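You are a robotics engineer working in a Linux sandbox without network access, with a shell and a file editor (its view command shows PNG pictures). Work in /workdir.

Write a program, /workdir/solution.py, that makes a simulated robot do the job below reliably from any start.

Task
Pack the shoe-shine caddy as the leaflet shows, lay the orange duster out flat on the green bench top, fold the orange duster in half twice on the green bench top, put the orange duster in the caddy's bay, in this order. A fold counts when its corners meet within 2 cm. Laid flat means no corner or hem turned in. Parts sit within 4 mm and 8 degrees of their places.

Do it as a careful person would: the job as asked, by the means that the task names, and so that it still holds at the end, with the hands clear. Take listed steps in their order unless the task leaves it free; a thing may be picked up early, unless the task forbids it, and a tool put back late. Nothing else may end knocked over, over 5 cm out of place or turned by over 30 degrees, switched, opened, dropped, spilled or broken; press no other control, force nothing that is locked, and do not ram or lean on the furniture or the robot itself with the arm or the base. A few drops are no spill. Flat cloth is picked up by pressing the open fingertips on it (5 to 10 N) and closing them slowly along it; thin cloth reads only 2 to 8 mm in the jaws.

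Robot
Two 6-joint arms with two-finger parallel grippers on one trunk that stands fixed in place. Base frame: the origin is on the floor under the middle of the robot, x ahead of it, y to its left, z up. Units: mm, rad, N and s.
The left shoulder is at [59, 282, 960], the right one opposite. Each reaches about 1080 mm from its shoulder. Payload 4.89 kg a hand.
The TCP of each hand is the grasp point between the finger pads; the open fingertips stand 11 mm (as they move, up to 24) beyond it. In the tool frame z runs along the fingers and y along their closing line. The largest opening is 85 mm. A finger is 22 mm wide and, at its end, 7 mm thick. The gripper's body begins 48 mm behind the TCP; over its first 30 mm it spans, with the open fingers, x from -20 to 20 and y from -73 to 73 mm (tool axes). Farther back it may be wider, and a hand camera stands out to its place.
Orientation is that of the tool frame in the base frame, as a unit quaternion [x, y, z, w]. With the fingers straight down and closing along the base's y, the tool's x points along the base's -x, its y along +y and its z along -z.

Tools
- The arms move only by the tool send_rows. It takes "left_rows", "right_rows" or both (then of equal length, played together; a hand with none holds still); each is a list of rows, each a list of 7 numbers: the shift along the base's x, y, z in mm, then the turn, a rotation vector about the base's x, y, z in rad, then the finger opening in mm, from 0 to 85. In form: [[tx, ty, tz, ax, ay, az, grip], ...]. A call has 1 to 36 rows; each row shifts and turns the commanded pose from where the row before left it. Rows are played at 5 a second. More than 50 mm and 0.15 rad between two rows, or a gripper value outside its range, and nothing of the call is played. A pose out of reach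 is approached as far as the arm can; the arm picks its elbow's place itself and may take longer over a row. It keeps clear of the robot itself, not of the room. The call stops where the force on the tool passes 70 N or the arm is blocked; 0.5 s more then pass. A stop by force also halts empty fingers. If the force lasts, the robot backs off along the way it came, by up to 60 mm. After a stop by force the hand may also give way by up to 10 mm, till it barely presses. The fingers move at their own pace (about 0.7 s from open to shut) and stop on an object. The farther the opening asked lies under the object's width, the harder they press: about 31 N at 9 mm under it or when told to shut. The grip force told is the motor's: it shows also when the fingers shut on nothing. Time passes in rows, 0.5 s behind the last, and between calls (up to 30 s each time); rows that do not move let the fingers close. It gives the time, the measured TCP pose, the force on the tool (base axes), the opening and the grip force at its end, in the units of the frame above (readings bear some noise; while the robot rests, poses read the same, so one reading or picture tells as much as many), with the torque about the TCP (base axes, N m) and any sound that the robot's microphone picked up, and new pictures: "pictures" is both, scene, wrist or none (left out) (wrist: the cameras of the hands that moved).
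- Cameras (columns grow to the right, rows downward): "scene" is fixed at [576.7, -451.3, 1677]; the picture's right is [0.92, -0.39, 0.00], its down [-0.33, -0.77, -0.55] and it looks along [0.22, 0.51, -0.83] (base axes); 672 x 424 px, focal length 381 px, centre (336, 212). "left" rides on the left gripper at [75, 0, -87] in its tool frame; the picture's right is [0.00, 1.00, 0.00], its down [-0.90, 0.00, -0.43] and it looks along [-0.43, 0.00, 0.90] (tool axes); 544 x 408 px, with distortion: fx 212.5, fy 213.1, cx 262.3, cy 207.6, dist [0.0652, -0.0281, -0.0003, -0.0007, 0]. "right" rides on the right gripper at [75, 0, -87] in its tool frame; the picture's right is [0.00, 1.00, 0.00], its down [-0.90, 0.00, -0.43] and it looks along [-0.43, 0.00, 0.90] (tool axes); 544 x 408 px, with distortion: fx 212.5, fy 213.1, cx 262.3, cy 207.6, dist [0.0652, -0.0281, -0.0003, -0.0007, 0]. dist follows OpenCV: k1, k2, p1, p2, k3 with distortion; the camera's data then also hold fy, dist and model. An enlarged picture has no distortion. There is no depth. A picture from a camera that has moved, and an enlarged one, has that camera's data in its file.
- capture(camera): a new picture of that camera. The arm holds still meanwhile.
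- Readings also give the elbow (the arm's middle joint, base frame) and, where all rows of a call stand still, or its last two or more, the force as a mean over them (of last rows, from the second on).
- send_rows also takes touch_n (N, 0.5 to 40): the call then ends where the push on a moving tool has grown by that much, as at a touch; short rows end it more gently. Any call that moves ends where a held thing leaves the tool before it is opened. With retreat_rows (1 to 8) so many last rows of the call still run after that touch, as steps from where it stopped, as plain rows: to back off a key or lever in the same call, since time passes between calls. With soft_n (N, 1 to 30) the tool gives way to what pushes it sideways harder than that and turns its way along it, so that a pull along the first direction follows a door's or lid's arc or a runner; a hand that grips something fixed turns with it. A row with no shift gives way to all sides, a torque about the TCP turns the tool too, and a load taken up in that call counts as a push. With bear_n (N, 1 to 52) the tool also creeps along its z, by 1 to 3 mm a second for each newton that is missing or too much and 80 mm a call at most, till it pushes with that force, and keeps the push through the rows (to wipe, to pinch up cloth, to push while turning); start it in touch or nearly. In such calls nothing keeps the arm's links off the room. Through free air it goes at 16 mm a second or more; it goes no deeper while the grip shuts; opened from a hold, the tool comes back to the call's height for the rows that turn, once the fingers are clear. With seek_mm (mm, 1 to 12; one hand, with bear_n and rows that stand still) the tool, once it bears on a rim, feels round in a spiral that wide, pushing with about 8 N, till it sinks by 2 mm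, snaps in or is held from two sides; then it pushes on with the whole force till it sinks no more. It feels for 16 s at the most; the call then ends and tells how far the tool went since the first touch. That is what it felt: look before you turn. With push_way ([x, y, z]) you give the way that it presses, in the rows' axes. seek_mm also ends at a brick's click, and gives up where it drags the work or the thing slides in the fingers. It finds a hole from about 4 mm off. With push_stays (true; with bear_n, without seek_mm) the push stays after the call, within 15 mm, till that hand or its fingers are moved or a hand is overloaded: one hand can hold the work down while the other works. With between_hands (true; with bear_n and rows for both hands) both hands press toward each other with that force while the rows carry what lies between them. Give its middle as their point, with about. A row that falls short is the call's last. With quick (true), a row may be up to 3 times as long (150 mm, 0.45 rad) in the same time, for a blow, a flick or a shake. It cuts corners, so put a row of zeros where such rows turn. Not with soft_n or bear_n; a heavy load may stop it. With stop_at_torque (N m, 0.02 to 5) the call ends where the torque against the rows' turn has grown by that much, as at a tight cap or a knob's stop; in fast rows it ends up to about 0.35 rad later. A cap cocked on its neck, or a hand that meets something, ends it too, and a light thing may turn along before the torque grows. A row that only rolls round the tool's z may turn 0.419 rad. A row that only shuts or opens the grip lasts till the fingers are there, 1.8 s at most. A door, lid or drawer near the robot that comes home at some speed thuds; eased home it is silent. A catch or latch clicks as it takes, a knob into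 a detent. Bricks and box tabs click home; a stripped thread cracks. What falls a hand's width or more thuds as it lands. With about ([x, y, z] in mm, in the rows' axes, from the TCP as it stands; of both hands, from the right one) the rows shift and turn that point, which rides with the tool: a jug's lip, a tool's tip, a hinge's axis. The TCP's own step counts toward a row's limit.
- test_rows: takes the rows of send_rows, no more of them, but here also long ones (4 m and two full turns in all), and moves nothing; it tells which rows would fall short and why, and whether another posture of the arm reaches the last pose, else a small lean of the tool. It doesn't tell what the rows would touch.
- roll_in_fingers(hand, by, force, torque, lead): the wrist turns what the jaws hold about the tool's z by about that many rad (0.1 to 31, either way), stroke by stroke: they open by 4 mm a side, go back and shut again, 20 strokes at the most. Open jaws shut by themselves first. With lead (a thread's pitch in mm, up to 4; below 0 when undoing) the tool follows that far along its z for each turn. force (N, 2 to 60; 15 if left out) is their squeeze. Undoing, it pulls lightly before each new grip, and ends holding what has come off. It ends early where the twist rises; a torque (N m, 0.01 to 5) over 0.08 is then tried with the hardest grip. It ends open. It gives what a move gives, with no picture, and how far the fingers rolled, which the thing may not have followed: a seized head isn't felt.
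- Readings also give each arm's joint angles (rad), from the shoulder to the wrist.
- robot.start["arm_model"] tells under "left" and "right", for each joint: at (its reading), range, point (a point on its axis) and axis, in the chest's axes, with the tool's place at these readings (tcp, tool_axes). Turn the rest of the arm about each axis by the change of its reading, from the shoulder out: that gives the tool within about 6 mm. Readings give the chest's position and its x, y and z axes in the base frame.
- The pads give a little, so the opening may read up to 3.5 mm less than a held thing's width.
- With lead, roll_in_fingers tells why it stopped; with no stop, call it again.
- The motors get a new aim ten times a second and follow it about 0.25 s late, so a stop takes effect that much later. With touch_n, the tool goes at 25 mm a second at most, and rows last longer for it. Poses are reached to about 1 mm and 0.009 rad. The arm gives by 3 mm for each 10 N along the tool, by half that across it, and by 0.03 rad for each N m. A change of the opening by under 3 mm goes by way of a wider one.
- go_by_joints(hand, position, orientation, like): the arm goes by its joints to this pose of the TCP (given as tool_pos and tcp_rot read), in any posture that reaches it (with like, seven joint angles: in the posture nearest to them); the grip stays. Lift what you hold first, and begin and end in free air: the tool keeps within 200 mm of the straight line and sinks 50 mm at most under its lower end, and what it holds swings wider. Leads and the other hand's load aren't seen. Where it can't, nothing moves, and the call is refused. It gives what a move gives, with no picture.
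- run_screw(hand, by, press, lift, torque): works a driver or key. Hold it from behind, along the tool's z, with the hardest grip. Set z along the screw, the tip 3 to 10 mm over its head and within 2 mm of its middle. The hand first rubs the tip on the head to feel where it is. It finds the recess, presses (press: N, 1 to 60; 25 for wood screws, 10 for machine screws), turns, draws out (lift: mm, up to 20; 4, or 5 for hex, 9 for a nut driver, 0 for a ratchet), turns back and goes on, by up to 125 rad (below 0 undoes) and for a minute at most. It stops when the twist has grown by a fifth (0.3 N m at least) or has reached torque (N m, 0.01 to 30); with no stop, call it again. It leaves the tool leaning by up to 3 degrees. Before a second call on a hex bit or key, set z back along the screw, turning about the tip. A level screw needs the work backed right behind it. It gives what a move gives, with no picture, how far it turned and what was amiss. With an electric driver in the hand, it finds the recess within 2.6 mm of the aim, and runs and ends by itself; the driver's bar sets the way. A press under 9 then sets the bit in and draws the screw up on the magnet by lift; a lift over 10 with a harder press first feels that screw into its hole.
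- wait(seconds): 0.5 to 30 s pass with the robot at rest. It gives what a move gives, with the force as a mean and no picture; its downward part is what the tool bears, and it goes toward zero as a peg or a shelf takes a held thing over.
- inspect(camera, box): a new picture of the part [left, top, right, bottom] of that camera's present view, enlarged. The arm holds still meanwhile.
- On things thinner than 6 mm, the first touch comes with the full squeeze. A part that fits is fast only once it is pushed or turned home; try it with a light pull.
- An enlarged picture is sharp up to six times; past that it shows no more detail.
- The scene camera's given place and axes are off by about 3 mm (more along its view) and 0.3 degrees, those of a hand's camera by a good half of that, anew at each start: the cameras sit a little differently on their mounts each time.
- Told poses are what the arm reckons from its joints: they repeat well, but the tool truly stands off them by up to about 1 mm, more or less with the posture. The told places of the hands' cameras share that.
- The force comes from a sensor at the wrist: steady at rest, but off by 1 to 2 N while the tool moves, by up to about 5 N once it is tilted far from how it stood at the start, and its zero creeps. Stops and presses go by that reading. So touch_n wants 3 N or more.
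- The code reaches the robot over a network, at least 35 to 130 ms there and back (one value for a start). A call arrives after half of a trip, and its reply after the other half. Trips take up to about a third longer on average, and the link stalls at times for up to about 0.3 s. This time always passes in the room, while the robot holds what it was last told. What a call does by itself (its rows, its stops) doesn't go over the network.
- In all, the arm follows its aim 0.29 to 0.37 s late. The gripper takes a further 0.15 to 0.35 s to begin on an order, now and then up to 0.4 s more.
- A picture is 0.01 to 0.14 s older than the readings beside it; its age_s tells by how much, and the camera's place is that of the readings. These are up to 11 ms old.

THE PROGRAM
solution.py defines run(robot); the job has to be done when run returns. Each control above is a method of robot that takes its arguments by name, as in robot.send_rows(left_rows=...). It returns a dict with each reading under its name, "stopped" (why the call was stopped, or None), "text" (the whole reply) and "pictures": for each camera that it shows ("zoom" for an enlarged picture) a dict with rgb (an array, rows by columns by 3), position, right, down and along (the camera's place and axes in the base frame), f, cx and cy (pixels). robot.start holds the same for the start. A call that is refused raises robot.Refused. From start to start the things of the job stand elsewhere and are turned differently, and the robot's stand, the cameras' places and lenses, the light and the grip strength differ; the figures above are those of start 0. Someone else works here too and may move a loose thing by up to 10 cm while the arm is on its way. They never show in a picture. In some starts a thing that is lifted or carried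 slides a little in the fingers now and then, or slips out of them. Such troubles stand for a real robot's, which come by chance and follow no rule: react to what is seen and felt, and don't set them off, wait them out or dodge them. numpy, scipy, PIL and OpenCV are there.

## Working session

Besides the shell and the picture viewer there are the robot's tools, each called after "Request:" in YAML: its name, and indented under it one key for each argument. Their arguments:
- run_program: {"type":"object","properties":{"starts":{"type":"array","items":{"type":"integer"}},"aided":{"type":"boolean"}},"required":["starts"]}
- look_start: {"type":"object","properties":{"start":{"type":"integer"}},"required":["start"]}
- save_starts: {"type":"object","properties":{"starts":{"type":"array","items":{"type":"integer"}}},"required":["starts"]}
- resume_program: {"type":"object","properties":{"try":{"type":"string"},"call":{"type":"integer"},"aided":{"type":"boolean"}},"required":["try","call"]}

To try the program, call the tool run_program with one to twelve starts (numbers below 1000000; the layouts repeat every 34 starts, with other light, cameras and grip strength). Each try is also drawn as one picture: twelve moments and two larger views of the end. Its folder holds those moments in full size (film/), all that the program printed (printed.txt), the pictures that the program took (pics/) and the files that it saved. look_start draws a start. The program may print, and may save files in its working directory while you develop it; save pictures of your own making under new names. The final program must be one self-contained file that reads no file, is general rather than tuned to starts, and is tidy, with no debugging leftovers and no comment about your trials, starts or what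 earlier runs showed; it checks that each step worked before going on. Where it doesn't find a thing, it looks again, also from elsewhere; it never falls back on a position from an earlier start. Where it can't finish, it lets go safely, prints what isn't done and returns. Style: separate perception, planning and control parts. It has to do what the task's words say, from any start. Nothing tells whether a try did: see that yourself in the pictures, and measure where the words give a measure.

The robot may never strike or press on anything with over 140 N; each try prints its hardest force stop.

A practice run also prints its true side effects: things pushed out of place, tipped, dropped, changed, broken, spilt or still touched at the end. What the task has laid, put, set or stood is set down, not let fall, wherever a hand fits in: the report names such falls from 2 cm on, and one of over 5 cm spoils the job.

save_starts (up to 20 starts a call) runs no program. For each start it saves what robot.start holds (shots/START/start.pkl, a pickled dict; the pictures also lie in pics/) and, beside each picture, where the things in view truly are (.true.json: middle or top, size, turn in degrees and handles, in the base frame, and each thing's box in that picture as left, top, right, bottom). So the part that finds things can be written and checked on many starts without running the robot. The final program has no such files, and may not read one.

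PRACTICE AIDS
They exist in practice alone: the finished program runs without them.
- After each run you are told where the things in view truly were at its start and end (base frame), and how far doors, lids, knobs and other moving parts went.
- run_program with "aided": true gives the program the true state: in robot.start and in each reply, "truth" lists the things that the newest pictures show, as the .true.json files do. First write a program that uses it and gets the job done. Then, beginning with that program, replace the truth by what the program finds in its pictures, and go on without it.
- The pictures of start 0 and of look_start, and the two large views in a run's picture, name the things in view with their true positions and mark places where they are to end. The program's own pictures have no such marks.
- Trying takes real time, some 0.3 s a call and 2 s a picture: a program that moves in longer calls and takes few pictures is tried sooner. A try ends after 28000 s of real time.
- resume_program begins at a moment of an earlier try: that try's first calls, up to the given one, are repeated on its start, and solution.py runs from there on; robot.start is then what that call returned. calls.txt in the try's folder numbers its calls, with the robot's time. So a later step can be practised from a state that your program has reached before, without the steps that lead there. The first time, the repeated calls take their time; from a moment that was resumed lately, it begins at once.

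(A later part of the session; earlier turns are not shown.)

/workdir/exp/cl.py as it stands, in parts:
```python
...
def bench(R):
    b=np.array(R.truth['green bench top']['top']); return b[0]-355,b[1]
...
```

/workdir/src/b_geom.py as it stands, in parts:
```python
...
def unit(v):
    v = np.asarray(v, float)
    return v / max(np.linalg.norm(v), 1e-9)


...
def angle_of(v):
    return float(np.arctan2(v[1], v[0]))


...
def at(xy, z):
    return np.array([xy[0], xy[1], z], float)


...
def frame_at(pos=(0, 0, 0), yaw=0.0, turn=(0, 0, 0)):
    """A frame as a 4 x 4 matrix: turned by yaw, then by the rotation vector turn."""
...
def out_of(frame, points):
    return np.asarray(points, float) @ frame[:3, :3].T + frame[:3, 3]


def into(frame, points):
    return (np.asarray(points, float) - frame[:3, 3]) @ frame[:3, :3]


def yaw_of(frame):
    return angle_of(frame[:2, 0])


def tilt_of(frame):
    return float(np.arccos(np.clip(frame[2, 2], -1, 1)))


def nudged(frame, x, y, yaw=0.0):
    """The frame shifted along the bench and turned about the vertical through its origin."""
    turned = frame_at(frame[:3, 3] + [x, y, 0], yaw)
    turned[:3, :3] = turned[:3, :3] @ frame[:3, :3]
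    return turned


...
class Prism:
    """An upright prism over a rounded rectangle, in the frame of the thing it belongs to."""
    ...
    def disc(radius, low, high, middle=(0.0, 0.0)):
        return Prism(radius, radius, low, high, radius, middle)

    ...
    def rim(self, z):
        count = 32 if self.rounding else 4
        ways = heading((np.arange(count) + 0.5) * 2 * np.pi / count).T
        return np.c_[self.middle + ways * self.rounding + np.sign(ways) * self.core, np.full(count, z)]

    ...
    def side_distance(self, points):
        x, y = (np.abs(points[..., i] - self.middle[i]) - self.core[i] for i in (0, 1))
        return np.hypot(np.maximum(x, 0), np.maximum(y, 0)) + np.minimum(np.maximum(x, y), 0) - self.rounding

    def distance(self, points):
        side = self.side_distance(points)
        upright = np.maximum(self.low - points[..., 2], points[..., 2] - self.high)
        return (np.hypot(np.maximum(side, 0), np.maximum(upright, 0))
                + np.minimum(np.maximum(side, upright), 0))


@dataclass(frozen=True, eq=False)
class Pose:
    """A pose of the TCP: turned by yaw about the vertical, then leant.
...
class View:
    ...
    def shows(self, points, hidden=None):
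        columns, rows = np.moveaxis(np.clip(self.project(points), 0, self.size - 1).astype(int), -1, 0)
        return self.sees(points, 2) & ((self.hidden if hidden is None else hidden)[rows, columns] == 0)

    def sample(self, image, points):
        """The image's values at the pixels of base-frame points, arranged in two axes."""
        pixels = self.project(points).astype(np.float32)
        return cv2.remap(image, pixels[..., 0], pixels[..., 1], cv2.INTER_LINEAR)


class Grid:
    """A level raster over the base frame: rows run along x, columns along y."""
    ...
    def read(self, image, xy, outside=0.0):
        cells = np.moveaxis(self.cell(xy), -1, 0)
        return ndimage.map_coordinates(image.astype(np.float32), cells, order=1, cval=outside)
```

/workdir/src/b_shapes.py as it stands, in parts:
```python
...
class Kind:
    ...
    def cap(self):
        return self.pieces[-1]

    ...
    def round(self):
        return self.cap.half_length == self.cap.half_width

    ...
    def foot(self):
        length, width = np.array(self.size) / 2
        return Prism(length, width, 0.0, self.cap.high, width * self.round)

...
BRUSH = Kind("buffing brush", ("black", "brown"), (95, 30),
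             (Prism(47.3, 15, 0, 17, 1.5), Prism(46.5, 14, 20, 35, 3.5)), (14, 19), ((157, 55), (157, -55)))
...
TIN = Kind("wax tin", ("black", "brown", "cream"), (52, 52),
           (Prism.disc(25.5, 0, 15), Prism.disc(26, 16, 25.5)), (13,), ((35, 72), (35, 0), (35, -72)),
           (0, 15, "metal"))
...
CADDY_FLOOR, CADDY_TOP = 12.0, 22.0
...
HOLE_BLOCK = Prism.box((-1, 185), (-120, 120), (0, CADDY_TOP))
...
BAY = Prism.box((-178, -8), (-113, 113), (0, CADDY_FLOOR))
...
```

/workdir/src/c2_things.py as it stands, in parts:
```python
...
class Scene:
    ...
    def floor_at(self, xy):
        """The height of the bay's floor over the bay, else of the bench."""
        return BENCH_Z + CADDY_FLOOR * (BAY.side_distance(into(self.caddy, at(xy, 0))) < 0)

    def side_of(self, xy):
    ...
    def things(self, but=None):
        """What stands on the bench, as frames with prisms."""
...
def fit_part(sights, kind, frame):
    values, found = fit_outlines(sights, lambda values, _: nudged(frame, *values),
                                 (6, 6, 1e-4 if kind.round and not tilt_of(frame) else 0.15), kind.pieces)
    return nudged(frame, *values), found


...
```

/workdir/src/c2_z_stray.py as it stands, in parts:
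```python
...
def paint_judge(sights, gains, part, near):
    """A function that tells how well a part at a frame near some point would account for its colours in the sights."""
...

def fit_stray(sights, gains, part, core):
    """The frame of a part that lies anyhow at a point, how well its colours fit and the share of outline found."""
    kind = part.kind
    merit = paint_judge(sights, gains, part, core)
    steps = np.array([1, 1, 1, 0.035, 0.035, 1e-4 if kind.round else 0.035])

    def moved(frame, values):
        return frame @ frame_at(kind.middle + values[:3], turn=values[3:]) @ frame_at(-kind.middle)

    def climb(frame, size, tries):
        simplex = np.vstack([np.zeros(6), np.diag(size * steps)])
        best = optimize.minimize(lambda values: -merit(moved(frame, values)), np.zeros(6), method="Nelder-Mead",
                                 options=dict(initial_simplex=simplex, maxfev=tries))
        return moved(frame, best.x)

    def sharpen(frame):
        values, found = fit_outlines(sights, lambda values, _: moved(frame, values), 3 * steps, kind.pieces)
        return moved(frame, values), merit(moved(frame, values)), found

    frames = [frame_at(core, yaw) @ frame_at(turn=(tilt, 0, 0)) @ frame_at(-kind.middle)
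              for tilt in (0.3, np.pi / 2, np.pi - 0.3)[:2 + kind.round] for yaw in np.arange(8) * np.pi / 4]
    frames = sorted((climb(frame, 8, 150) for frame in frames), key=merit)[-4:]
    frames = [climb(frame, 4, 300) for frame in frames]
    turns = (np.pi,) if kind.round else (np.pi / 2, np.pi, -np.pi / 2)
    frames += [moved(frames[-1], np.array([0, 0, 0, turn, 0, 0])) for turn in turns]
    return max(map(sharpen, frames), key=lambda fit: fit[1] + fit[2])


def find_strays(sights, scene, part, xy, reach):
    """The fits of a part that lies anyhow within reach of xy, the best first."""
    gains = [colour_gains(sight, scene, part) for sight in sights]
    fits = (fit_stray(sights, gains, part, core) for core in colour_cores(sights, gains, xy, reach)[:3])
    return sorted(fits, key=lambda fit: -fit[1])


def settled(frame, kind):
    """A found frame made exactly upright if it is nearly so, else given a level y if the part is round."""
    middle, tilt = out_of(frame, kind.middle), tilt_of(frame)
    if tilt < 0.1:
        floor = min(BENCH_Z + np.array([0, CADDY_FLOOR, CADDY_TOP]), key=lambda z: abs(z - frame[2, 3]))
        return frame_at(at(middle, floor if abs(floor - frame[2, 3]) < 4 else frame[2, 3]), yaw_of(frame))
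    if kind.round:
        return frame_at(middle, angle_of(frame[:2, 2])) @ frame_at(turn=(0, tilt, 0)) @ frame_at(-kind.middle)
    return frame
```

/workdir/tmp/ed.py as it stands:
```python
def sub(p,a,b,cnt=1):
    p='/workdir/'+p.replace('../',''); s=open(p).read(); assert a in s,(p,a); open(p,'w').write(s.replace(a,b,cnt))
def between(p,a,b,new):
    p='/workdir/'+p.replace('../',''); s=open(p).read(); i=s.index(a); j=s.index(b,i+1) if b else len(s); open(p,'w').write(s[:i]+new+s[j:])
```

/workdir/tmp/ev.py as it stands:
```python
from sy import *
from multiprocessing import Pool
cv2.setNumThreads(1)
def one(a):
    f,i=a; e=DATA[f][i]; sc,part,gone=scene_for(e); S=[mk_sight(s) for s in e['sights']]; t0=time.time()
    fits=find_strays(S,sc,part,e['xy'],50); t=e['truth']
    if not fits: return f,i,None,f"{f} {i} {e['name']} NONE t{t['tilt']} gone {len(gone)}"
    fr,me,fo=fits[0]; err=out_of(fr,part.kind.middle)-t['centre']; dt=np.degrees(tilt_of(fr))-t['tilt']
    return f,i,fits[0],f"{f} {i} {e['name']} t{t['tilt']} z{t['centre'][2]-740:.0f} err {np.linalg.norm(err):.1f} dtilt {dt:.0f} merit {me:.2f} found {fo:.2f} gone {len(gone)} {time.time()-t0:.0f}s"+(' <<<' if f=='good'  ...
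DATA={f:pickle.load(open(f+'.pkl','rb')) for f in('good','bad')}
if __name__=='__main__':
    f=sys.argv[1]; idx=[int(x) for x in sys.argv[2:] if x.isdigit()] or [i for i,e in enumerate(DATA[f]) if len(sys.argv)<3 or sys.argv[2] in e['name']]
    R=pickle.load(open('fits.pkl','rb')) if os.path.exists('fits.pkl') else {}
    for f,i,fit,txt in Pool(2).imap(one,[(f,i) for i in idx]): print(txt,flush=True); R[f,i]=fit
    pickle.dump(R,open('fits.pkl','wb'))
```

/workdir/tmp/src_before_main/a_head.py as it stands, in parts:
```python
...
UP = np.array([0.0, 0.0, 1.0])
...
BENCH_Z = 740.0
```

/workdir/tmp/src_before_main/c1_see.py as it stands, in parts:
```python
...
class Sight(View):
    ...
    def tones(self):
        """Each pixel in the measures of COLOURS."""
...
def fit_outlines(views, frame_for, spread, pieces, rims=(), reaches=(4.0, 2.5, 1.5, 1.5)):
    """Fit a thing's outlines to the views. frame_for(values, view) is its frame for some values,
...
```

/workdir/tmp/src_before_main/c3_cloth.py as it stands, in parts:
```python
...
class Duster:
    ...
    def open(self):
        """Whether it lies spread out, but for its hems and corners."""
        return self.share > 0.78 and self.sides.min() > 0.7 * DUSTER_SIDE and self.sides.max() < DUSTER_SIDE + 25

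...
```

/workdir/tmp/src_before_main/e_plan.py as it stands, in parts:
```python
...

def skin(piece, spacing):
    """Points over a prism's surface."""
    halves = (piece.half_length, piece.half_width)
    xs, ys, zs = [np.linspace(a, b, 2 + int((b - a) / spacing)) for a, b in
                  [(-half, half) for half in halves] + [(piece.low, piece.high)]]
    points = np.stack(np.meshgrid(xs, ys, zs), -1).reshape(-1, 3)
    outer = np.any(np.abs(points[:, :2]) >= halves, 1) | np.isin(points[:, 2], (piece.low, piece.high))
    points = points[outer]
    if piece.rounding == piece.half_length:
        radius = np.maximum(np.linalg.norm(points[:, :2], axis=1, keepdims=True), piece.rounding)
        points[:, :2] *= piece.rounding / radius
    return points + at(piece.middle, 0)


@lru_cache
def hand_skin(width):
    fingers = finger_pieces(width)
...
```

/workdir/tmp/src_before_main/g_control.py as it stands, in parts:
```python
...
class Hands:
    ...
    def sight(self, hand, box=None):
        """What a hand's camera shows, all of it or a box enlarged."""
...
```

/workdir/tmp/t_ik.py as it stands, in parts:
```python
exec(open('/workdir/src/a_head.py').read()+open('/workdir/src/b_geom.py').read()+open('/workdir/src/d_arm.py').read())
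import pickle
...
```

View /workdir/tmp/a.png

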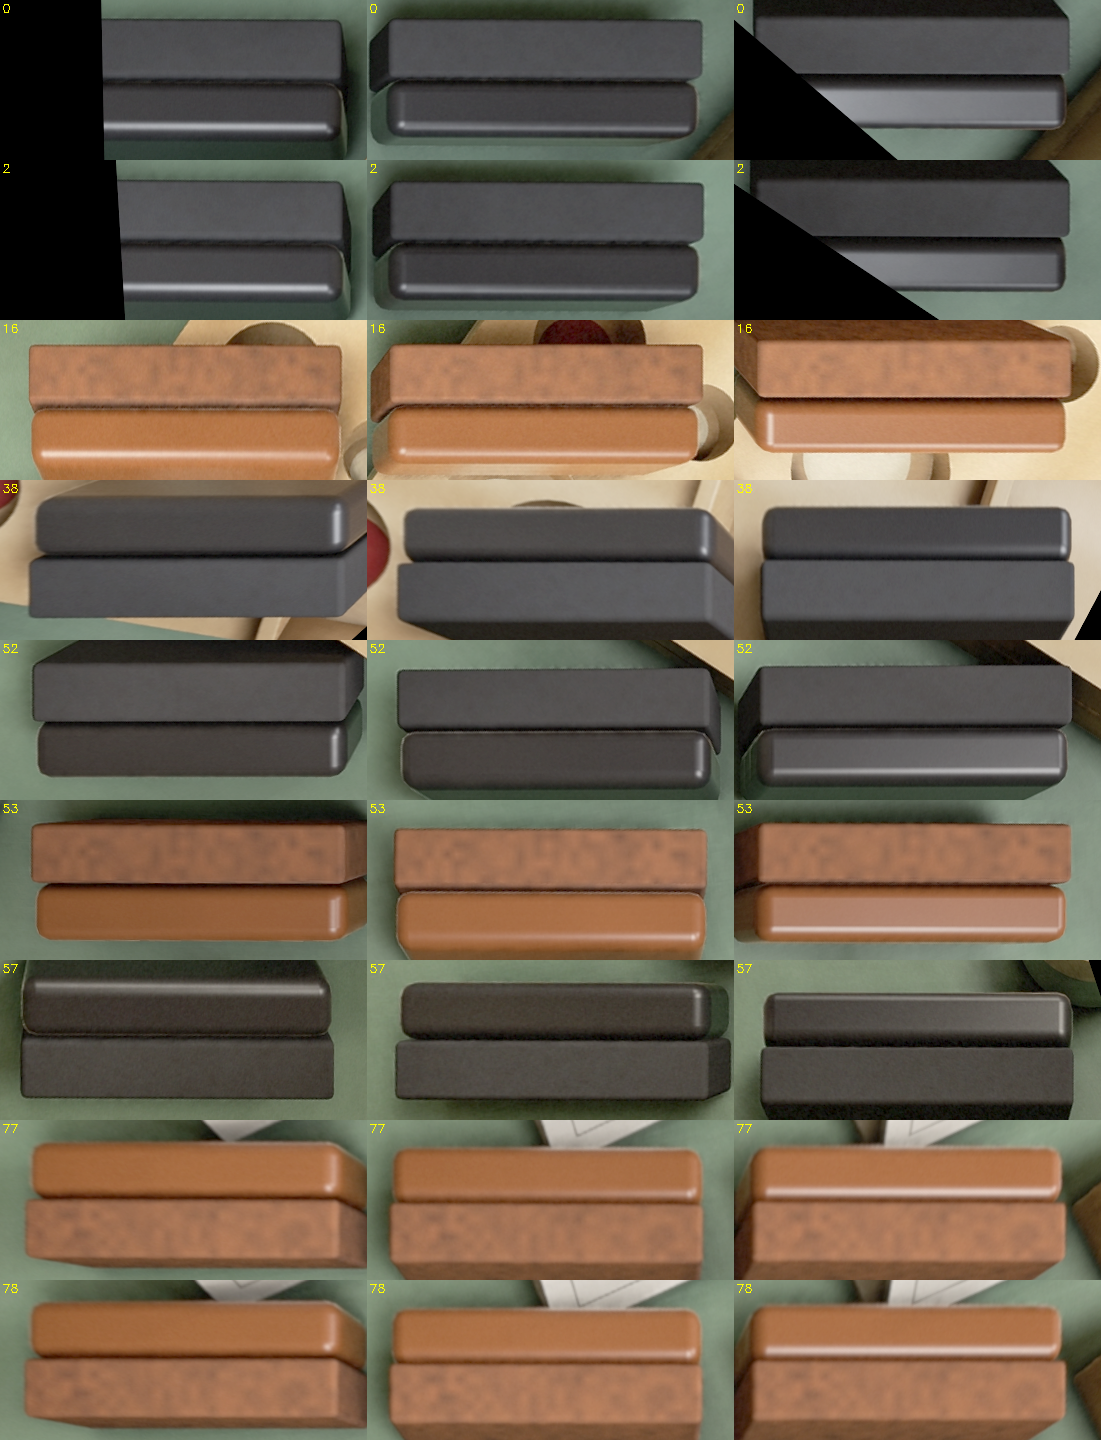

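```bash
cd /workdir/tmp; python3 - <<'E'
from ed import *
between('src/c2_z_stray.py','def fit_stray','def find_strays','''def rolled(kind, middle, yaw, roll):
    """The frame of a part that is rolled from upright about its x."""
    return frame_at(middle, yaw) @ frame_at(turn=(roll, 0, 0)) @ frame_at(-kind.middle)


def resting_frames(kind, frame):
    """The frames close to this one in which the part would rest flat on the bench or the caddy."""
    middle = out_of(frame, kind.middle)
    for roll in (0, np.pi) if kind.round else (0, np.pi / 2, -np.pi / 2):
        half = kind.foot.half_width if abs(np.sin(roll)) > 0.5 else kind.middle[2]
        for floor in BENCH_Z + np.array([0, CADDY_FLOOR, CADDY_TOP]):
            if abs(floor + half - middle[2]) < 6:
                yield rolled(kind, at(middle, floor + half), yaw_of(frame), roll)


def ring_shown(sights, frame):
    """How clearly the gold ring shows on a tin's lid at this frame; a middling value if the lid is turned away."""
    points = out_of(frame, np.array([Prism.disc(radius, 0, 0).rim(TIN.cap.high) for radius in np.arange(13, 22, 0.5)]))
    faces = [sight.sample(sight.tones, points) for sight in sights
             if unit(sight.origin - points[0, 0]) @ frame[:3, 2] > 0.4 and sight.shows(points).all()]
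    return max((np.median(np.linalg.norm(face - np.median(face, 0), axis=2).max(0)) for face in faces), default=0.25)


def gloss_shown(sights, frame):
    """How clearly highlights show on the upper flank of a brush's back at this frame."""
    flank = Grid((-46, 20), (46, 34), 0.5).points(14 * np.sign(frame[2, 1]))[..., [0, 2, 1]]
    faces = [sight.sample(sight.tones[..., 0], out_of(frame, flank)) for sight in sights if sight.shows(out_of(frame, flank)).all()]
    return sum(np.percentile(ndimage.white_tophat(face, 9), 99.5) for face in faces)


def right_way_round(sights, kind, frame):
    """The frame or its reverse, for a part whose outline and colours hardly tell its top from its foot."""
    frames = frame, frame @ rolled(kind, kind.middle, 0, np.pi)
    if kind is TIN:
        return max(frames, key=partial(ring_shown, sights))
    if kind is BRUSH:
        return min(frames, key=tilt_of) if abs(frame[2, 2]) > 0.75 else max(frames, key=partial(gloss_shown, sights))
    return frame


def fit_stray(sights, gains, part, core):
    """The frame of a part that lies anyhow at a point, how well its colours fit and the share of outline found."""
    kind = part.kind
    merit = paint_judge(sights, gains, part, core)
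    steps = np.array([1, 1, 1, 0.035, 0.035, 1e-4 if kind.round else 0.035])

    def moved(frame, values):
        return frame @ frame_at(kind.middle + values[:3], turn=values[3:]) @ frame_at(-kind.middle)

    def climb(frame, size, tries):
        simplex = np.vstack([np.zeros(6), np.diag(size * steps)])
        best = optimize.minimize(lambda values: -merit(moved(frame, values)), np.zeros(6), method="Nelder-Mead",
                                 options=dict(initial_simplex=simplex, maxfev=tries))
        return moved(frame, best.x)

    def sharpen(frame):
        values, found = fit_outlines(sights, lambda values, _: moved(frame, values), 3 * steps, kind.pieces)
        return moved(frame, values), found

    frames = [rolled(kind, core, yaw, roll) for roll in (0.3, np.pi / 2, np.pi - 0.3) for yaw in np.arange(8) * np.pi / 4]
    frames = sorted((climb(frame, 8, 150) for frame in frames), key=merit)[-4:]
    frames = sorted((climb(frame, 4, 300) for frame in frames), key=merit)
    free = [sharpen(frame) for frame in (*frames, moved(frames[-1], np.array([0, 0, 0, np.pi, 0, 0])))]
    best = max(free, key=lambda fit: merit(fit[0]) + fit[1])
    flat = [fit_part(sights, kind, frame) for frame in resting_frames(kind, best[0])]
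    frame, found = max([best, *flat], key=lambda fit: merit(fit[0]) + fit[1] + 0.15 * (fit is not best))
    return settled(right_way_round(sights, kind, frame), kind), merit(frame), found


''')
between('src/c2_z_stray.py','def settled',None,'')
sub('src/c2_z_stray.py','def fit_stray','''def settled(frame, kind):
    """A found frame made exactly upright if it is nearly so, else given a level y if the part is round."""
    middle, tilt = out_of(frame, kind.middle), tilt_of(frame)
    if tilt < 0.06:
        return rolled(kind, middle, yaw_of(frame), 0)
    if kind.round:
        return frame_at(middle, angle_of(frame[:2, 2])) @ frame_at(turn=(0, tilt, 0)) @ frame_at(-kind.middle)
    return frame


def fit_stray''')
s=open('../src/c2_z_stray.py').read().rstrip('\n')+'\n'; open('../src/c2_z_stray.py','w').write(s)
sub('tmp/ev.py','''gone {len(gone)} {time''','''gone {len(gone)} {extra(S,part.kind,fr)} {time''')
sub('tmp/ev.py','DATA={','''def extra(S,k,fr):
    fl=fr@rolled(k,k.middle,0,np.pi)
    if k is TIN: return f'ring {ring_shown(S,fr):.2f} {ring_shown(S,fl):.2f}'
    if k is BRUSH and abs(fr[2,2])<.75: return f'gloss {gloss_shown(S,fr):.2f} {gloss_shown(S,fl):.2f} side {np.sign(fr[:3,2]@frame_at(yaw=yaw_of(fr))[:3,1])} yaw {np.degrees(yaw_of(fr)):.0f}'
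    return ''
DATA={''')
E
export OMP_NUM_THREADS=1; time python3 ev.py good
```

```text
good 0 black buffing brush t90 z15 err 3.6 dtilt 12 merit 0.88 found 0.69 gone 0 gloss 0.88 0.08 side -1.0 yaw -131 3s <<<
good 1 black buffing brush t90 z15 err 3.9 dtilt 14 merit 0.88 found 0.71 gone 0 gloss 0.89 0.39 side -1.0 yaw -132 3s <<<
good 2 black buffing brush t90 z15 err 1.9 dtilt 0 merit 0.84 found 0.65 gone 0 gloss 0.70 0.07 side 1.0 yaw 49 2s
good 3 black buffing brush t90 z15 err 2.6 dtilt 5 merit 0.90 found 0.83 gone 0 gloss 0.79 0.06 side -1.0 yaw -133 2s
good 4 blue cream pot t90 z18 err 1.5 dtilt 4 merit 0.99 found 0.69 gone 1  3s
good 5 black dauber t90 z12 err 1.5 dtilt -0 merit 0.62 found 0.68 gone 1  3s
good 6 cream dauber t90 z12 err 2.1 dtilt 1 merit 0.55 found 0.75 gone 1  3s
good 7 brown wax tin t0 z13 err 1.0 dtilt 0 merit 0.96 found 0.79 gone 1 ring 0.77 0.25 3s
good 8 brown wax tin t0 z13 err 1.3 dtilt 0 merit 0.87 found 0.78 gone 1 ring 0.73 0.25 3s
good 9 brown wax tin t0 z13 err 1.3 dtilt 0 merit 0.87 found 0.80 gone 1 ring 0.69 0.25 3s
good 10 brown wax tin t0 z13 err 0.6 dtilt 0 merit 0.82 found 0.86 gone 1 ring 0.62 0.25 3s
good 11 black buffing brush t0 z41 err 1.8 dtilt 0 merit 0.83 found 0.87 gone 0  3s
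good 12 brown dauber t43 z40 err 18.3 dtilt 137 merit 0.19 found 0.55 gone 0  3s <<<
good 13 cream dauber t90 z12 err 1.3 dtilt -2 merit 0.53 found 0.78 gone 0  2s
good 14 brown wax tin t0 z36 err 1.8 dtilt 0 merit 0.47 found 0.85 gone 0 ring 0.88 0.25 3s
good 15 brown wax tin t88 z26 err 2.0 dtilt -0 merit 0.64 found 0.83 gone 0 ring 0.54 0.25 3s
good 16 brown buffing brush t90 z38 err 1.0 dtilt 0 merit 1.05 found 0.76 gone 0 gloss 1.53 0.36 side 1.0 yaw 55 3s
good 17 blue cream pot t72 z36 err 1.3 dtilt 1 merit 0.89 found 0.63 gone 1  3s
good 18 blue cream pot t90 z18 err 1.2 dtilt 2 merit 0.95 found 0.70 gone 1  3s
good 19 red cream pot t90 z18 err 0.9 dtilt 2 merit 0.85 found 0.65 gone 1  3s
good 20 red cream pot t0 z35 err 1.2 dtilt 0 merit 0.63 found 0.89 gone 1  3s
good 21 red cream pot t0 z35 err 1.2 dtilt 0 merit 0.65 found 0.88 gone 1  3s
good 22 black wax tin t0 z13 err 2.2 dtilt 0 merit 0.88 found 0.89 gone 3 ring 1.23 0.25 2s
good 23 black wax tin t0 z13 err 1.9 dtilt 0 merit 0.94 found 0.89 gone 3 ring 1.24 0.25 2s
good 24 black wax tin t88 z26 err 1.7 dtilt -0 merit 0.63 found 0.75 gone 3 ring 1.12 0.25 2s
good 25 cream wax tin t0 z72 err 1.5 dtilt 0 merit 0.70 found 0.83 gone 4 ring 2.05 0.25 2s
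good 26 cream wax tin t141 z38 err 4.1 dtilt 39 merit 0.34 found 0.51 gone 4 ring 0.25 0.14 3s <<<
good 27 black buffing brush t0 z41 err 3.3 dtilt 0 merit 0.89 found 0.82 gone 0  2s
good 28 brown buffing brush t0 z18 err 1.2 dtilt 0 merit 0.77 found 0.68 gone 0  2s
good 29 brown buffing brush t0 z18 err 1.3 dtilt 0 merit 0.92 found 0.80 gone 0  2s
good 30 red cream pot t0 z23 err 1.6 dtilt 0 merit 0.77 found 0.84 gone 0  3s
good 31 black dauber t56 z37 err 2.1 dtilt -2 merit 0.26 found 0.70 gone 0  3s
good 32 black wax tin t0 z13 err 2.0 dtilt 0 merit 0.86 found 0.92 gone 1 ring 1.30 0.25 2s
good 33 black wax tin t0 z13 err 2.5 dtilt 0 merit 0.92 found 0.93 gone 1 ring 1.28 0.25 3s
good 34 black wax tin t0 z13 err 2.4 dtilt 0 merit 0.93 found 0.92 gone 1 ring 1.25 0.25 2s
good 35 cream wax tin t0 z13 err 1.7 dtilt 0 merit 1.17 found 0.90 gone 2 ring 1.38 0.25 2s
good 36 cream wax tin t0 z13 err 1.9 dtilt 0 merit 1.09 found 0.93 gone 2 ring 1.30 0.25 2s
good 37 cream wax tin t88 z25 err 0.8 dtilt -0 merit 0.69 found 0.85 gone 2 ring 0.25 0.25 2s
good 38 black buffing brush t94 z47 err 1.6 dtilt -78 merit 1.22 found 0.67 gone 0  2s <<<
good 39 blue cream pot t90 z18 err 1.4 dtilt 4 merit 0.95 found 0.67 gone 1  3s
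good 40 red cream pot t0 z23 err 2.6 dtilt 0 merit 0.77 found 0.84 gone 1  3s
good 41 cream dauber t90 z12 err 2.2 dtilt 1 merit 0.52 found 0.83 gone 2  2s
good 42 cream dauber t90 z12 err 1.8 dtilt 1 merit 0.50 found 0.84 gone 2  2s
good 43 cream wax tin t0 z25 err 9.8 dtilt 0 merit 0.78 found 0.62 gone 2 ring 1.39 0.25 3s <<<
good 44 cream wax tin t0 z25 err 0.5 dtilt 0 merit 0.44 found 0.79 gone 2 ring 1.57 0.25 3s
good 45 cream wax tin t0 z25 err 0.9 dtilt 0 merit 0.42 found 0.78 gone 2 ring 1.57 0.25 3s
good 46 black buffing brush t22 z33 err 3.9 dtilt -0 merit 0.93 found 0.78 gone 0  2s
good 47 blue cream pot t0 z23 err 2.2 dtilt 0 merit 0.74 found 0.71 gone 0  3s
good 48 black wax tin t0 z13 err 3.5 dtilt 0 merit 0.93 found 0.91 gone 3 ring 1.29 0.25 3s
good 49 black wax tin t0 z13 err 2.9 dtilt 0 merit 0.90 found 0.92 gone 3 ring 1.36 0.25 2s
good 50 black wax tin t0 z13 err 3.1 dtilt 0 merit 0.93 found 0.90 gone 3 ring 1.31 0.25 3s
good 51 cream wax tin t0 z13 err 3.1 dtilt 0 merit 1.06 found 0.93 gone 4 ring 1.41 0.25 2s
good 52 black buffing brush t90 z15 err 1.8 dtilt 17 merit 0.96 found 0.82 gone 0 gloss 2.61 1.43 side 1.0 yaw 147 3s <<<
good 53 brown buffing brush t90 z15 err 0.6 dtilt 0 merit 0.84 found 0.78 gone 1 gloss 1.70 0.37 side 1.0 yaw 114 2s
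good 54 cream wax tin t0 z13 err 2.5 dtilt 0 merit 1.00 found 0.95 gone 4 ring 1.76 0.25 3s
good 55 cream wax tin t0 z13 err 2.3 dtilt 0 merit 0.99 found 0.94 gone 4 ring 1.79 0.25 3s
good 56 cream wax tin t88 z25 err 0.9 dtilt 1 merit 0.59 found 0.73 gone 4 ring 0.25 0.25 3s
good 57 black buffing brush t90 z15 err 2.7 dtilt 6 merit 1.19 found 0.81 gone 0 gloss 2.68 0.39 side -1.0 yaw -157 5s
good 58 brown buffing brush t0 z18 err 6.1 dtilt 101 merit 0.71 found 0.75 gone 1 gloss 2.00 0.42 side -1.0 yaw -116 3s <<<
good 59 cream wax tin t0 z13 err 2.4 dtilt 0 merit 1.06 found 0.92 gone 3 ring 1.89 0.25 3s
good 60 cream wax tin t0 z13 err 2.6 dtilt 0 merit 1.08 found 0.88 gone 3 ring 1.86 0.25 3s
good 61 blue cream pot t0 z23 err 0.9 dtilt 0 merit 0.69 found 0.71 gone 0  3s
good 62 red cream pot t0 z35 err 1.4 dtilt 4 merit 0.38 found 0.85 gone 0  3s
good 63 cream wax tin t0 z13 err 0.5 dtilt 0 merit 1.15 found 0.87 gone 3 ring 1.72 0.25 2s
good 64 cream wax tin t0 z13 err 1.7 dtilt 0 merit 1.11 found 0.93 gone 3 ring 1.69 0.25 2s
good 65 cream wax tin t0 z13 err 1.7 dtilt 0 merit 1.10 found 0.96 gone 3 ring 1.73 0.25 3s
good 66 cream wax tin t88 z25 err 0.5 dtilt -1 merit 0.50 found 0.79 gone 3 ring 0.25 0.25 3s
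good 67 black buffing brush t0 z18 err 1.3 dtilt 0 merit 0.84 found 0.76 gone 0  5s
good 68 brown buffing brush t10 z38 err 2.3 dtilt 1 merit 0.34 found 0.81 gone 0  3s
good 69 blue cream pot t180 z23 err 1.7 dtilt 0 merit 0.71 found 0.60 gone 1  3s
good 70 red cream pot t90 z18 err 1.9 dtilt 3 merit 0.93 found 0.72 gone 1  3s
good 71 cream dauber t0 z28 err 1.7 dtilt 0 merit 0.32 found 0.84 gone 3  2s
good 72 black wax tin t26 z35 err 2.7 dtilt 0 merit 0.74 found 0.83 gone 5 ring 1.23 0.25 3s
good 73 black wax tin t0 z36 err 2.3 dtilt 0 merit 0.56 found 0.86 gone 5 ring 1.33 0.25 3s
good 74 black wax tin t0 z36 err 69.4 dtilt 92 merit 0.53 found 0.62 gone 5 ring 1.13 0.06 3s <<<
good 75 black buffing brush t0 z41 err 2.7 dtilt 0 merit 0.29 found 0.73 gone 0  3s
good 76 brown buffing brush t0 z18 err 5.2 dtilt 0 merit 0.79 found 0.90 gone 0  3s <<<
good 77 brown buffing brush t90 z15 err 1.6 dtilt 0 merit 0.85 found 0.69 gone 0 gloss 1.61 0.35 side -1.0 yaw 116 2s
good 78 brown buffing brush t90 z15 err 2.0 dtilt 0 merit 0.82 found 0.71 gone 0 gloss 1.56 0.35 side -1.0 yaw 115 3s
good 79 black dauber t70 z32 err 3.4 dtilt -2 merit 0.35 found 0.80 gone 1  3s
good 80 black wax tin t123 z40 err 2.0 dtilt -0 merit 0.27 found 0.86 gone 3 ring 0.25 0.04 3s
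good 81 cream wax tin t0 z25 err 1.2 dtilt 0 merit 0.73 found 0.68 gone 4 ring 1.37 0.25 3s
good 82 black buffing brush t0 z41 err 4.6 dtilt 0 merit 0.33 found 0.92 gone 0  2s <<<
good 83 blue cream pot t0 z46 err 1.1 dtilt 0 merit 0.73 found 0.74 gone 0  3s
good 84 black dauber t90 z12 err 2.8 dtilt -1 merit 0.62 found 0.78 gone 0  2s
good 85 brown dauber t90 z12 err 2.2 dtilt -3 merit 0.57 found 0.87 gone 0  2s
good 86 brown dauber t90 z12 err 2.0 dtilt -0 merit 0.32 found 0.69 gone 0  2s
good 87 brown wax tin t157 z34 err 14.4 dtilt -75 merit 0.32 found 0.59 gone 1 ring 0.25 0.25 3s <<<
good 88 cream wax tin t0 z25 err 1.9 dtilt 0 merit 0.93 found 0.88 gone 2 ring 1.26 0.25 3s
good 89 cream wax tin t0 z25 err 1.1 dtilt 0 merit 0.62 found 0.81 gone 2 ring 1.28 0.25 3s
good 90 cream wax tin t0 z25 err 1.3 dtilt 0 merit 0.60 found 0.81 gone 2 ring 1.28 0.25 3s
good 91 cream wax tin t0 z25 err 9.8 dtilt 0 merit 0.70 found 0.63 gone 2 ring 1.13 0.25 3s <<<
good 92 cream wax tin t0 z25 err 2.4 dtilt 0 merit 0.66 found 0.81 gone 2 ring 1.25 0.25 3s
real	2m4.890s
user	4m3.952s
sys	0m1.758s
```

```bash
cd /workdir/tmp; python3 - <<'E'
from ed import *
between('src/c2_z_stray.py','def resting_frames','def find_strays','''def settled(kind, frame):
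    """The frame made exactly upright if it is nearly so, else given a level x if the part is round."""
    middle, tilt = out_of(frame, kind.middle), tilt_of(frame)
    if tilt < 0.06:
        return rolled(kind, middle, yaw_of(frame), 0)
    return rolled(kind, middle, angle_of(frame[:2, 2]) + np.pi / 2, tilt) if kind.round else frame


def resting_frames(scene, kind, frame):
    """The frames close to this one in which the part would rest flat on the bench, the caddy or a hole's floor."""
    middle, yaw = out_of(frame, kind.middle), yaw_of(settled(kind, frame))
    top = scene.floor_at(middle)
    for roll in np.arange(4) * np.pi / 2:
        half = kind.foot.half_width if abs(np.sin(roll)) > 0.5 else kind.middle[2]
        for floor in {top, min(top, BENCH_Z + CADDY_FLOOR)}:
            if abs(floor + half - middle[2]) < 12:
                yield rolled(kind, at(middle, floor + half), yaw, roll)


def faces_shown(sights, points, outward):
    """The tones at the points of a flat face, from each sight that shows it well."""
    return [sight.sample(sight.tones, points) for sight in sights
            if unit(sight.origin - points[0, 0]) @ outward > 0.55 and sight.shows(points).all()]


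def marks_shown(sights, kind, frame):
    """How far the marks that tell a part's top from its other faces bear a frame out, from -1 to 1:
    the gold ring on a tin's lid; the groove along a brush's flank and the highlights on its back."""
    if kind is TIN:
        rings = np.array([Prism.disc(radius, 0, 0).rim(kind.cap.high) for radius in np.arange(13, 22, 0.5)])
        marks = [np.median(np.linalg.norm(face - np.median(face, 0), axis=2).max(0)) / 0.25
                 for face in faces_shown(sights, out_of(frame, rings), frame[:3, 2])]
    elif kind is BRUSH and abs(frame[2, 2]) < 0.75:
        side = np.sign(frame[2, 1])
        flank = Grid((-46, 2), (46, 34), 0.5).points(14 * side)[..., [0, 2, 1]]
        marks = []
        for face in faces_shown(sights, out_of(frame, flank), side * frame[:3, 1]):
            groove = np.median(ndimage.black_tophat(face[..., 0], 9)[:, 24:42].max(1)) / 0.12
            bristles, back = (np.percentile(half, 99.5) for half in np.split(ndimage.white_tophat(face[..., 0], 9), 2, 1))
            marks.append(min(groove, 1.5) + np.tanh(2 * (back - bristles)) * (groove > 1))
    else:
        return -1.0 * (kind is BRUSH and frame[2, 2] < 0)
    return float(np.clip(np.mean(marks) - 1, -1, 1)) if marks else 0.0


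def fit_stray(sights, gains, scene, part, core):
    """The frame of a part that lies anyhow at a point, how well its colours fit and the share of outline found."""
    kind = part.kind
    merit = paint_judge(sights, gains, part, core)
    steps = np.array([1, 1, 1, 0.035, 0.035, 1e-4 if kind.round else 0.035])

    def moved(frame, values):
        return frame @ frame_at(kind.middle + values[:3], turn=values[3:]) @ frame_at(-kind.middle)

    def climb(frame, size, tries):
        simplex = np.vstack([np.zeros(6), np.diag(size * steps)])
        best = optimize.minimize(lambda values: -merit(moved(frame, values)), np.zeros(6), method="Nelder-Mead",
                                 options=dict(initial_simplex=simplex, maxfev=tries))
        return moved(frame, best.x)

    def sharpen(frame):
        values, found = fit_outlines(sights, lambda values, _: moved(frame, values), 3 * steps, kind.pieces)
        return moved(frame, values), found

    def score(fit):
        return merit(fit[0]) + fit[1] + 0.3 * marks_shown(sights, kind, fit[0])

    frames = [rolled(kind, core, yaw, roll) for roll in (0.3, np.pi / 2, np.pi - 0.3) for yaw in np.arange(8) * np.pi / 4]
    frames = sorted((climb(frame, 8, 150) for frame in frames), key=merit)[-4:]
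    frames = sorted((climb(frame, 4, 300) for frame in frames), key=merit)
    frames += [frames[-1] @ rolled(kind, kind.middle, 0, roll) for roll in np.array([2, 1, 3][:1 if kind.round else 3]) * np.pi / 2]
    free = max(map(sharpen, frames), key=score)
    flat = max((fit_part(sights, kind, frame) for frame in resting_frames(scene, kind, free[0])), key=score, default=free)
    body = out_of(free[0], kind.foot.corners)
    propped = any(piece.distance(into(frame, body)).min() < 12 for frame, piece in scene.things(but=part))
    frame, found = free if propped and score(free) > score(flat) + 0.1 else flat
    return settled(kind, frame), merit(frame), found


''')
sub('src/c2_z_stray.py','fit_stray(sights, gains, part, core) for','fit_stray(sights, gains, scene, part, core) for')
sub('src/c2_things.py','''        """The height of the bay's floor over the bay, else of the bench."""
        return BENCH_Z + CADDY_FLOOR * (BAY.side_distance(into(self.caddy, at(xy, 0))) < 0)
''','''        """The height of what a thing would rest on there: the bay's floor, the block with the holes or the bench."""
        point = into(self.caddy, at(xy, 0))
        return BENCH_Z + sum(piece.high for piece in (BAY, HOLE_BLOCK) if piece.side_distance(point) < 0)
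''')
between('tmp/ev.py','def extra','DATA={','''def extra(S,k,fr):
    m=[round(marks_shown(S,k,fr@rolled(k,k.middle,0,r*np.pi/2)),1) for r in (0,2,1,3)]
    if k is TIN: return f'marks {m[:2]}'
    if k is BRUSH: return f'marks {m} side {np.sign(fr[:3,2]@frame_at(yaw=yaw_of(fr))[:3,1])} yaw {np.degrees(yaw_of(fr)):.0f}'
    return ''
''')
E
export OMP_NUM_THREADS=1; time python3 ev.py good > ev.txt; grep -E "brush|<<<|NONE" ev.txt
```

```text
good 0 black buffing brush t90 z15 err 7.6 dtilt 25 merit 0.86 found 0.78 gone 0 marks [1.0, -0.1, np.float64(-0.0), np.float64(-1.0)] side 1.0 yaw 50 3s <<<
good 1 black buffing brush t90 z15 err 2.7 dtilt 0 merit 0.85 found 0.43 gone 0 marks [1.0, -0.4, np.float64(-1.0), np.float64(-0.0)] side -1.0 yaw -131 3s
good 2 black buffing brush t90 z15 err 2.2 dtilt 0 merit 0.87 found 0.51 gone 0 marks [1.0, -0.4, np.float64(-1.0), np.float64(-0.0)] side -1.0 yaw -129 3s
good 3 black buffing brush t90 z15 err 3.0 dtilt 0 merit 0.88 found 0.52 gone 0 marks [1.0, -0.4, np.float64(-1.0), np.float64(-0.0)] side -1.0 yaw -132 3s
good 11 black buffing brush t0 z41 err 1.8 dtilt 0 merit 0.83 found 0.87 gone 0 marks [np.float64(-0.0), np.float64(-1.0), -0.6, -0.6] side 0.0 yaw 63 3s
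good 12 brown dauber t43 z40 err 18.2 dtilt 127 merit 0.20 found 0.56 gone 0  3s <<<
good 16 brown buffing brush t90 z38 err 1.0 dtilt 0 merit 1.05 found 0.76 gone 0 marks [1.0, -0.2, np.float64(-1.0), np.float64(-0.0)] side -1.0 yaw -125 4s
good 26 cream wax tin t141 z38 err 9.1 dtilt 24 merit 0.35 found 0.59 gone 4 marks [0.0, -0.7] 3s <<<
good 27 black buffing brush t0 z41 err 3.3 dtilt 0 merit 0.89 found 0.82 gone 0 marks [np.float64(-0.0), np.float64(-1.0), -0.8, -0.8] side 0.0 yaw -123 3s
good 28 brown buffing brush t0 z18 err 2.9 dtilt 4 merit 0.80 found 0.75 gone 0 marks [np.float64(-0.0), np.float64(-1.0), -0.8, -0.8] side 1.0 yaw 6 3s
good 29 brown buffing brush t0 z18 err 1.3 dtilt 0 merit 0.92 found 0.80 gone 0 marks [np.float64(-0.0), np.float64(-1.0), -0.8, -0.8] side 0.0 yaw -154 3s
good 38 black buffing brush t94 z47 err 1.5 dtilt 0 merit 1.19 found 0.80 gone 0 marks [1.0, -0.4, np.float64(-1.0), np.float64(-0.0)] side -1.0 yaw 162 3s
good 43 cream wax tin t0 z25 err 5.2 dtilt 14 merit 0.82 found 0.64 gone 2 marks [1.0, 0.0] 3s <<<
good 45 cream wax tin t0 z25 err 4.4 dtilt 13 merit 0.63 found 0.68 gone 2 marks [1.0, 0.0] 3s <<<
good 46 black buffing brush t22 z33 err 3.9 dtilt -0 merit 0.93 found 0.78 gone 0 marks [np.float64(-0.0), np.float64(-1.0), -0.3, -0.3] side 1.0 yaw 139 3s
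good 52 black buffing brush t90 z15 err 0.8 dtilt 0 merit 0.87 found 0.69 gone 0 marks [1.0, -0.4, np.float64(-0.0), np.float64(-1.0)] side 1.0 yaw 146 3s
good 53 brown buffing brush t90 z15 err 0.6 dtilt 0 merit 0.84 found 0.78 gone 1 marks [1.0, -0.2, np.float64(-1.0), np.float64(-0.0)] side -1.0 yaw -66 3s
good 57 black buffing brush t90 z15 err 2.7 dtilt 6 merit 1.19 found 0.81 gone 0 marks [1.0, -0.4, np.float64(-1.0), np.float64(-0.0)] side -1.0 yaw -157 5s
good 58 brown buffing brush t0 z18 err 1.0 dtilt 0 merit 0.68 found 0.59 gone 1 marks [np.float64(-0.0), np.float64(-1.0), -0.5, -0.5] side 0.0 yaw 64 3s
good 67 black buffing brush t0 z18 err 1.3 dtilt 0 merit 0.84 found 0.76 gone 0 marks [np.float64(-0.0), np.float64(-1.0), -0.1, -0.5] side 0.0 yaw -92 5s
good 68 brown buffing brush t10 z38 err 2.3 dtilt 1 merit 0.34 found 0.81 gone 0 marks [np.float64(-0.0), np.float64(-1.0), -0.6, -0.6] side -1.0 yaw -90 3s
good 75 black buffing brush t0 z41 err 2.7 dtilt 0 merit 0.29 found 0.73 gone 0 marks [np.float64(-0.0), np.float64(-1.0), -0.6, -0.6] side 0.0 yaw 91 3s
good 76 brown buffing brush t0 z18 err 2.5 dtilt 0 merit 0.75 found 0.74 gone 0 marks [np.float64(-0.0), np.float64(-1.0), -0.7, -0.7] side 0.0 yaw 96 3s
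good 77 brown buffing brush t90 z15 err 1.6 dtilt 0 merit 0.85 found 0.69 gone 0 marks [1.0, -0.2, np.float64(-1.0), np.float64(-0.0)] side -1.0 yaw 116 3s
good 78 brown buffing brush t90 z15 err 2.0 dtilt 0 merit 0.82 found 0.71 gone 0 marks [1.0, -0.2, np.float64(-1.0), np.float64(-0.0)] side -1.0 yaw 115 3s
good 82 black buffing brush t0 z41 err 4.6 dtilt 0 merit 0.33 found 0.92 gone 0 marks [np.float64(-0.0), np.float64(-1.0), -0.4, -0.4] side 0.0 yaw 95 3s <<<
good 87 brown wax tin t157 z34 err 12.3 dtilt -67 merit 0.29 found 0.57 gone 1 marks [0.0, 0.0] 3s <<<
good 90 cream wax tin t0 z25 err 5.7 dtilt 14 merit 0.78 found 0.69 gone 2 marks [1.0, 0.0] 3s <<<
real	2m13.952s
user	4m22.554s
sys	0m2.317s
```

```bash
cd /workdir/tmp; python3 - <<'E'
from ed import *
sub('src/c2_z_stray.py','''    def score(fit):
        return merit(fit[0]) + fit[1] + 0.3 * marks_shown(sights, kind, fit[0])
''','''    def slide(frame):
        values, found = fit_outlines(sights, lambda values, _: frame_at(values[3] * UP) @ nudged(frame, *values[:3]),
                                     (6, 6, 0.15, 1.5), kind.pieces)
        return nudged(frame, *values[:3]), found

    def score(fit):
        return 0.6 * merit(fit[0]) + fit[1] + 0.3 * marks_shown(sights, kind, fit[0])
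''')
between('src/c2_z_stray.py','    flat = max(','    return settled(kind, frame), merit','''    flat = max(map(slide, resting_frames(scene, kind, free[0])), key=score, default=free)
    frame, found = free if is_propped(scene, part, free[0]) and score(free) > score(flat) + 0.08 else flat
''')
sub('src/c2_z_stray.py','def faces_shown','''def is_propped(scene, part, frame):
    """Whether a part at this frame would touch something that rises above its lowest point."""
    body = out_of(frame, skin(part.kind.foot, 6))
    return any(where[2, 3] + piece.high > body[:, 2].min() + 3 and piece.distance(into(where, body)).min() < 4
               for where, piece in scene.things(but=part))


def faces_shown''')
s=open('../src/e_plan.py').read(); a=s.index('def skin('); b=s.index('@lru_cache\ndef hand_skin'); skin=s[a:b]
open('../src/e_plan.py','w').write(s[:a]+s[b:])
sub('src/b_geom.py','@dataclass(frozen=True, eq=False)\nclass Pose',skin+'@dataclass(frozen=True, eq=False)\nclass Pose')
sub('tmp/ev.py','round(marks_shown(S,k,fr@rolled(k,k.middle,0,r*np.pi/2)),1)','round(float(marks_shown(S,k,fr@rolled(k,k.middle,0,r*np.pi/2))),1)')
E
export OMP_NUM_THREADS=1; time python3 ev.py good > ev.txt; grep -E "<<<|NONE" ev.txt; awk '{for(i=1;i<=NF;i++){if($i=="merit")m=$(i+1); if($i=="found")f=$(i+1)}; if(m<0.35||f<0.6)print}' ev.txt; python3 ev.py bad > evb.txt; grep -c NONE evb.txt; grep -v NONE evb.txt | awk '{for(i=1;i<=NF;i++){if($i=="merit")m=$(i+1); if($i=="found")f=$(i+1)}; if(m>0.15)print}'
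```

```text
good 12 brown dauber t43 z40 err 19.8 dtilt 47 merit 0.11 found 0.59 gone 0  3s <<<
good 26 cream wax tin t141 z38 err 9.1 dtilt 24 merit 0.35 found 0.59 gone 4 marks [0.0, -0.7] 3s <<<
good 69 blue cream pot t180 z23 err 1.1 dtilt -180 merit 0.65 found 0.78 gone 1  3s <<<
good 82 black buffing brush t0 z41 err 4.6 dtilt 0 merit 0.33 found 0.92 gone 0 marks [-0.0, -1.0, -0.4, -0.4] side 0.0 yaw 95 3s <<<
good 87 brown wax tin t157 z34 err 14.4 dtilt -75 merit 0.32 found 0.59 gone 1 marks [0.0, 0.0] 3s <<<
good 0 black buffing brush t90 z15 err 2.8 dtilt 0 merit 0.85 found 0.44 gone 0 marks [1.0, -0.3, -0.0, -1.0] side 1.0 yaw 49 3s
good 1 black buffing brush t90 z15 err 2.8 dtilt 0 merit 0.85 found 0.44 gone 0 marks [1.0, -0.4, -1.0, -0.0] side -1.0 yaw -131 3s
good 2 black buffing brush t90 z15 err 2.8 dtilt 0 merit 0.88 found 0.57 gone 0 marks [1.0, 0.6, -1.0, -0.0] side -1.0 yaw -130 3s
good 12 brown dauber t43 z40 err 19.8 dtilt 47 merit 0.11 found 0.59 gone 0  3s <<<
good 26 cream wax tin t141 z38 err 9.1 dtilt 24 merit 0.35 found 0.59 gone 4 marks [0.0, -0.7] 3s <<<
good 31 black dauber t56 z37 err 2.1 dtilt -2 merit 0.26 found 0.70 gone 0  3s
good 57 black buffing brush t90 z15 err 1.4 dtilt 0 merit 1.13 found 0.58 gone 0 marks [1.0, -0.5, -1.0, -0.0] side -1.0 yaw -157 6s
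good 68 brown buffing brush t10 z38 err 2.3 dtilt 1 merit 0.34 found 0.81 gone 0 marks [-0.0, -1.0, -0.6, -0.6] side -1.0 yaw -90 4s
good 71 cream dauber t0 z28 err 1.7 dtilt 0 merit 0.32 found 0.85 gone 3  2s
good 74 black wax tin t0 z36 err 2.2 dtilt 0 merit 0.32 found 0.82 gone 5 marks [1.0, 0.0] 3s
good 75 black buffing brush t0 z41 err 2.6 dtilt 0 merit 0.29 found 0.78 gone 0 marks [-0.0, -1.0, -0.6, -0.6] side 0.0 yaw 91 3s
good 80 black wax tin t123 z40 err 2.0 dtilt -0 merit 0.27 found 0.86 gone 3 marks [0.0, -0.9] 3s
good 82 black buffing brush t0 z41 err 4.6 dtilt 0 merit 0.33 found 0.92 gone 0 marks [-0.0, -1.0, -0.4, -0.4] side 0.0 yaw 95 3s <<<
good 86 brown dauber t90 z12 err 0.9 dtilt 0 merit 0.31 found 0.71 gone 0  3s
good 87 brown wax tin t157 z34 err 14.4 dtilt -75 merit 0.32 found 0.59 gone 1 marks [0.0, 0.0] 3s <<<
13
bad 9 brown wax tin t0 z13 err 308.3 dtilt 28 merit 1.00 found 0.57 gone 2 marks [0.7, 0.0] 4s
bad 10 brown wax tin t0 z13 err 317.9 dtilt 32 merit 0.90 found 0.60 gone 2 marks [1.0, 0.0] 3s
bad 11 brown wax tin t0 z25 err 281.9 dtilt 39 merit 0.34 found 0.56 gone 0 marks [0.7, 0.0] 5s
bad 16 cream wax tin t0 z13 err 219.9 dtilt 180 merit 0.32 found 0.70 gone 2 marks [0.0, -0.9] 3s
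bad 17 cream wax tin t0 z13 err 119.3 dtilt 159 merit 0.33 found 0.64 gone 2 marks [0.0, -0.8] 3s
bad 18 black dauber t90 z12 err 207.0 dtilt 0 merit 0.33 found 0.58 gone 1  3s
bad 19 black dauber t90 z12 err 208.6 dtilt 0 merit 0.47 found 0.59 gone 1  3s
bad 27 brown wax tin t0 z13 err 277.2 dtilt 23 merit 0.29 found 0.59 gone 2 marks [1.0, 0.0] 3s
bad 28 brown wax tin t0 z13 err 427.1 dtilt 45 merit 0.21 found 0.64 gone 2 marks [0.9, 0.0] 3s
bad 29 cream wax tin t18 z46 err 70.0 dtilt 162 merit 0.71 found 0.90 gone 4 marks [0.0, -0.9] 3s
bad 31 brown wax tin t0 z13 err 189.5 dtilt 0 merit 0.61 found 0.52 gone 3 marks [0.4, 0.0] 3s
bad 34 black wax tin t0 z13 err 209.7 dtilt 0 merit 0.97 found 0.58 gone 2 marks [0.8, 0.0] 5s
bad 35 cream wax tin t0 z13 err 288.4 dtilt 163 merit 0.21 found 0.67 gone 3 marks [0.0, -0.9] 3s
bad 36 cream wax tin t0 z13 err 244.8 dtilt 165 merit 0.33 found 0.69 gone 3 marks [0.0, -0.9] 3s
bad 37 cream wax tin t0 z13 err 287.5 dtilt 165 merit 0.31 found 0.69 gone 3 marks [0.0, -0.9] 3s
bad 50 brown wax tin t0 z13 err 254.7 dtilt 0 merit 0.62 found 0.63 gone 4 marks [0.6, 0.0] 3s
bad 51 cream wax tin t180 z13 err 222.1 dtilt 0 merit 0.41 found 0.65 gone 6 marks [0.0, -0.9] 3s
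bad 52 cream wax tin t180 z13 err 262.4 dtilt 0 merit 0.39 found 0.65 gone 6 marks [0.0, -0.8] 3s
bad 54 cream wax tin t180 z13 err 250.0 dtilt -18 merit 0.33 found 0.64 gone 6 marks [0.0, -0.8] 3s
bad 57 brown wax tin t180 z36 err 290.0 dtilt -180 merit 0.25 found 0.50 gone 2 marks [0.1, 0.0] 3s
bad 60 cream wax tin t0 z13 err 246.0 dtilt 180 merit 0.38 found 0.63 gone 4 marks [0.0, -0.9] 6s
bad 62 cream wax tin t0 z25 err 173.9 dtilt 180 merit 0.31 found 0.91 gone 4 marks [0.0, -0.9] 4s
real	2m18.605s
user	4m31.919s
sys	0m2.532s
```

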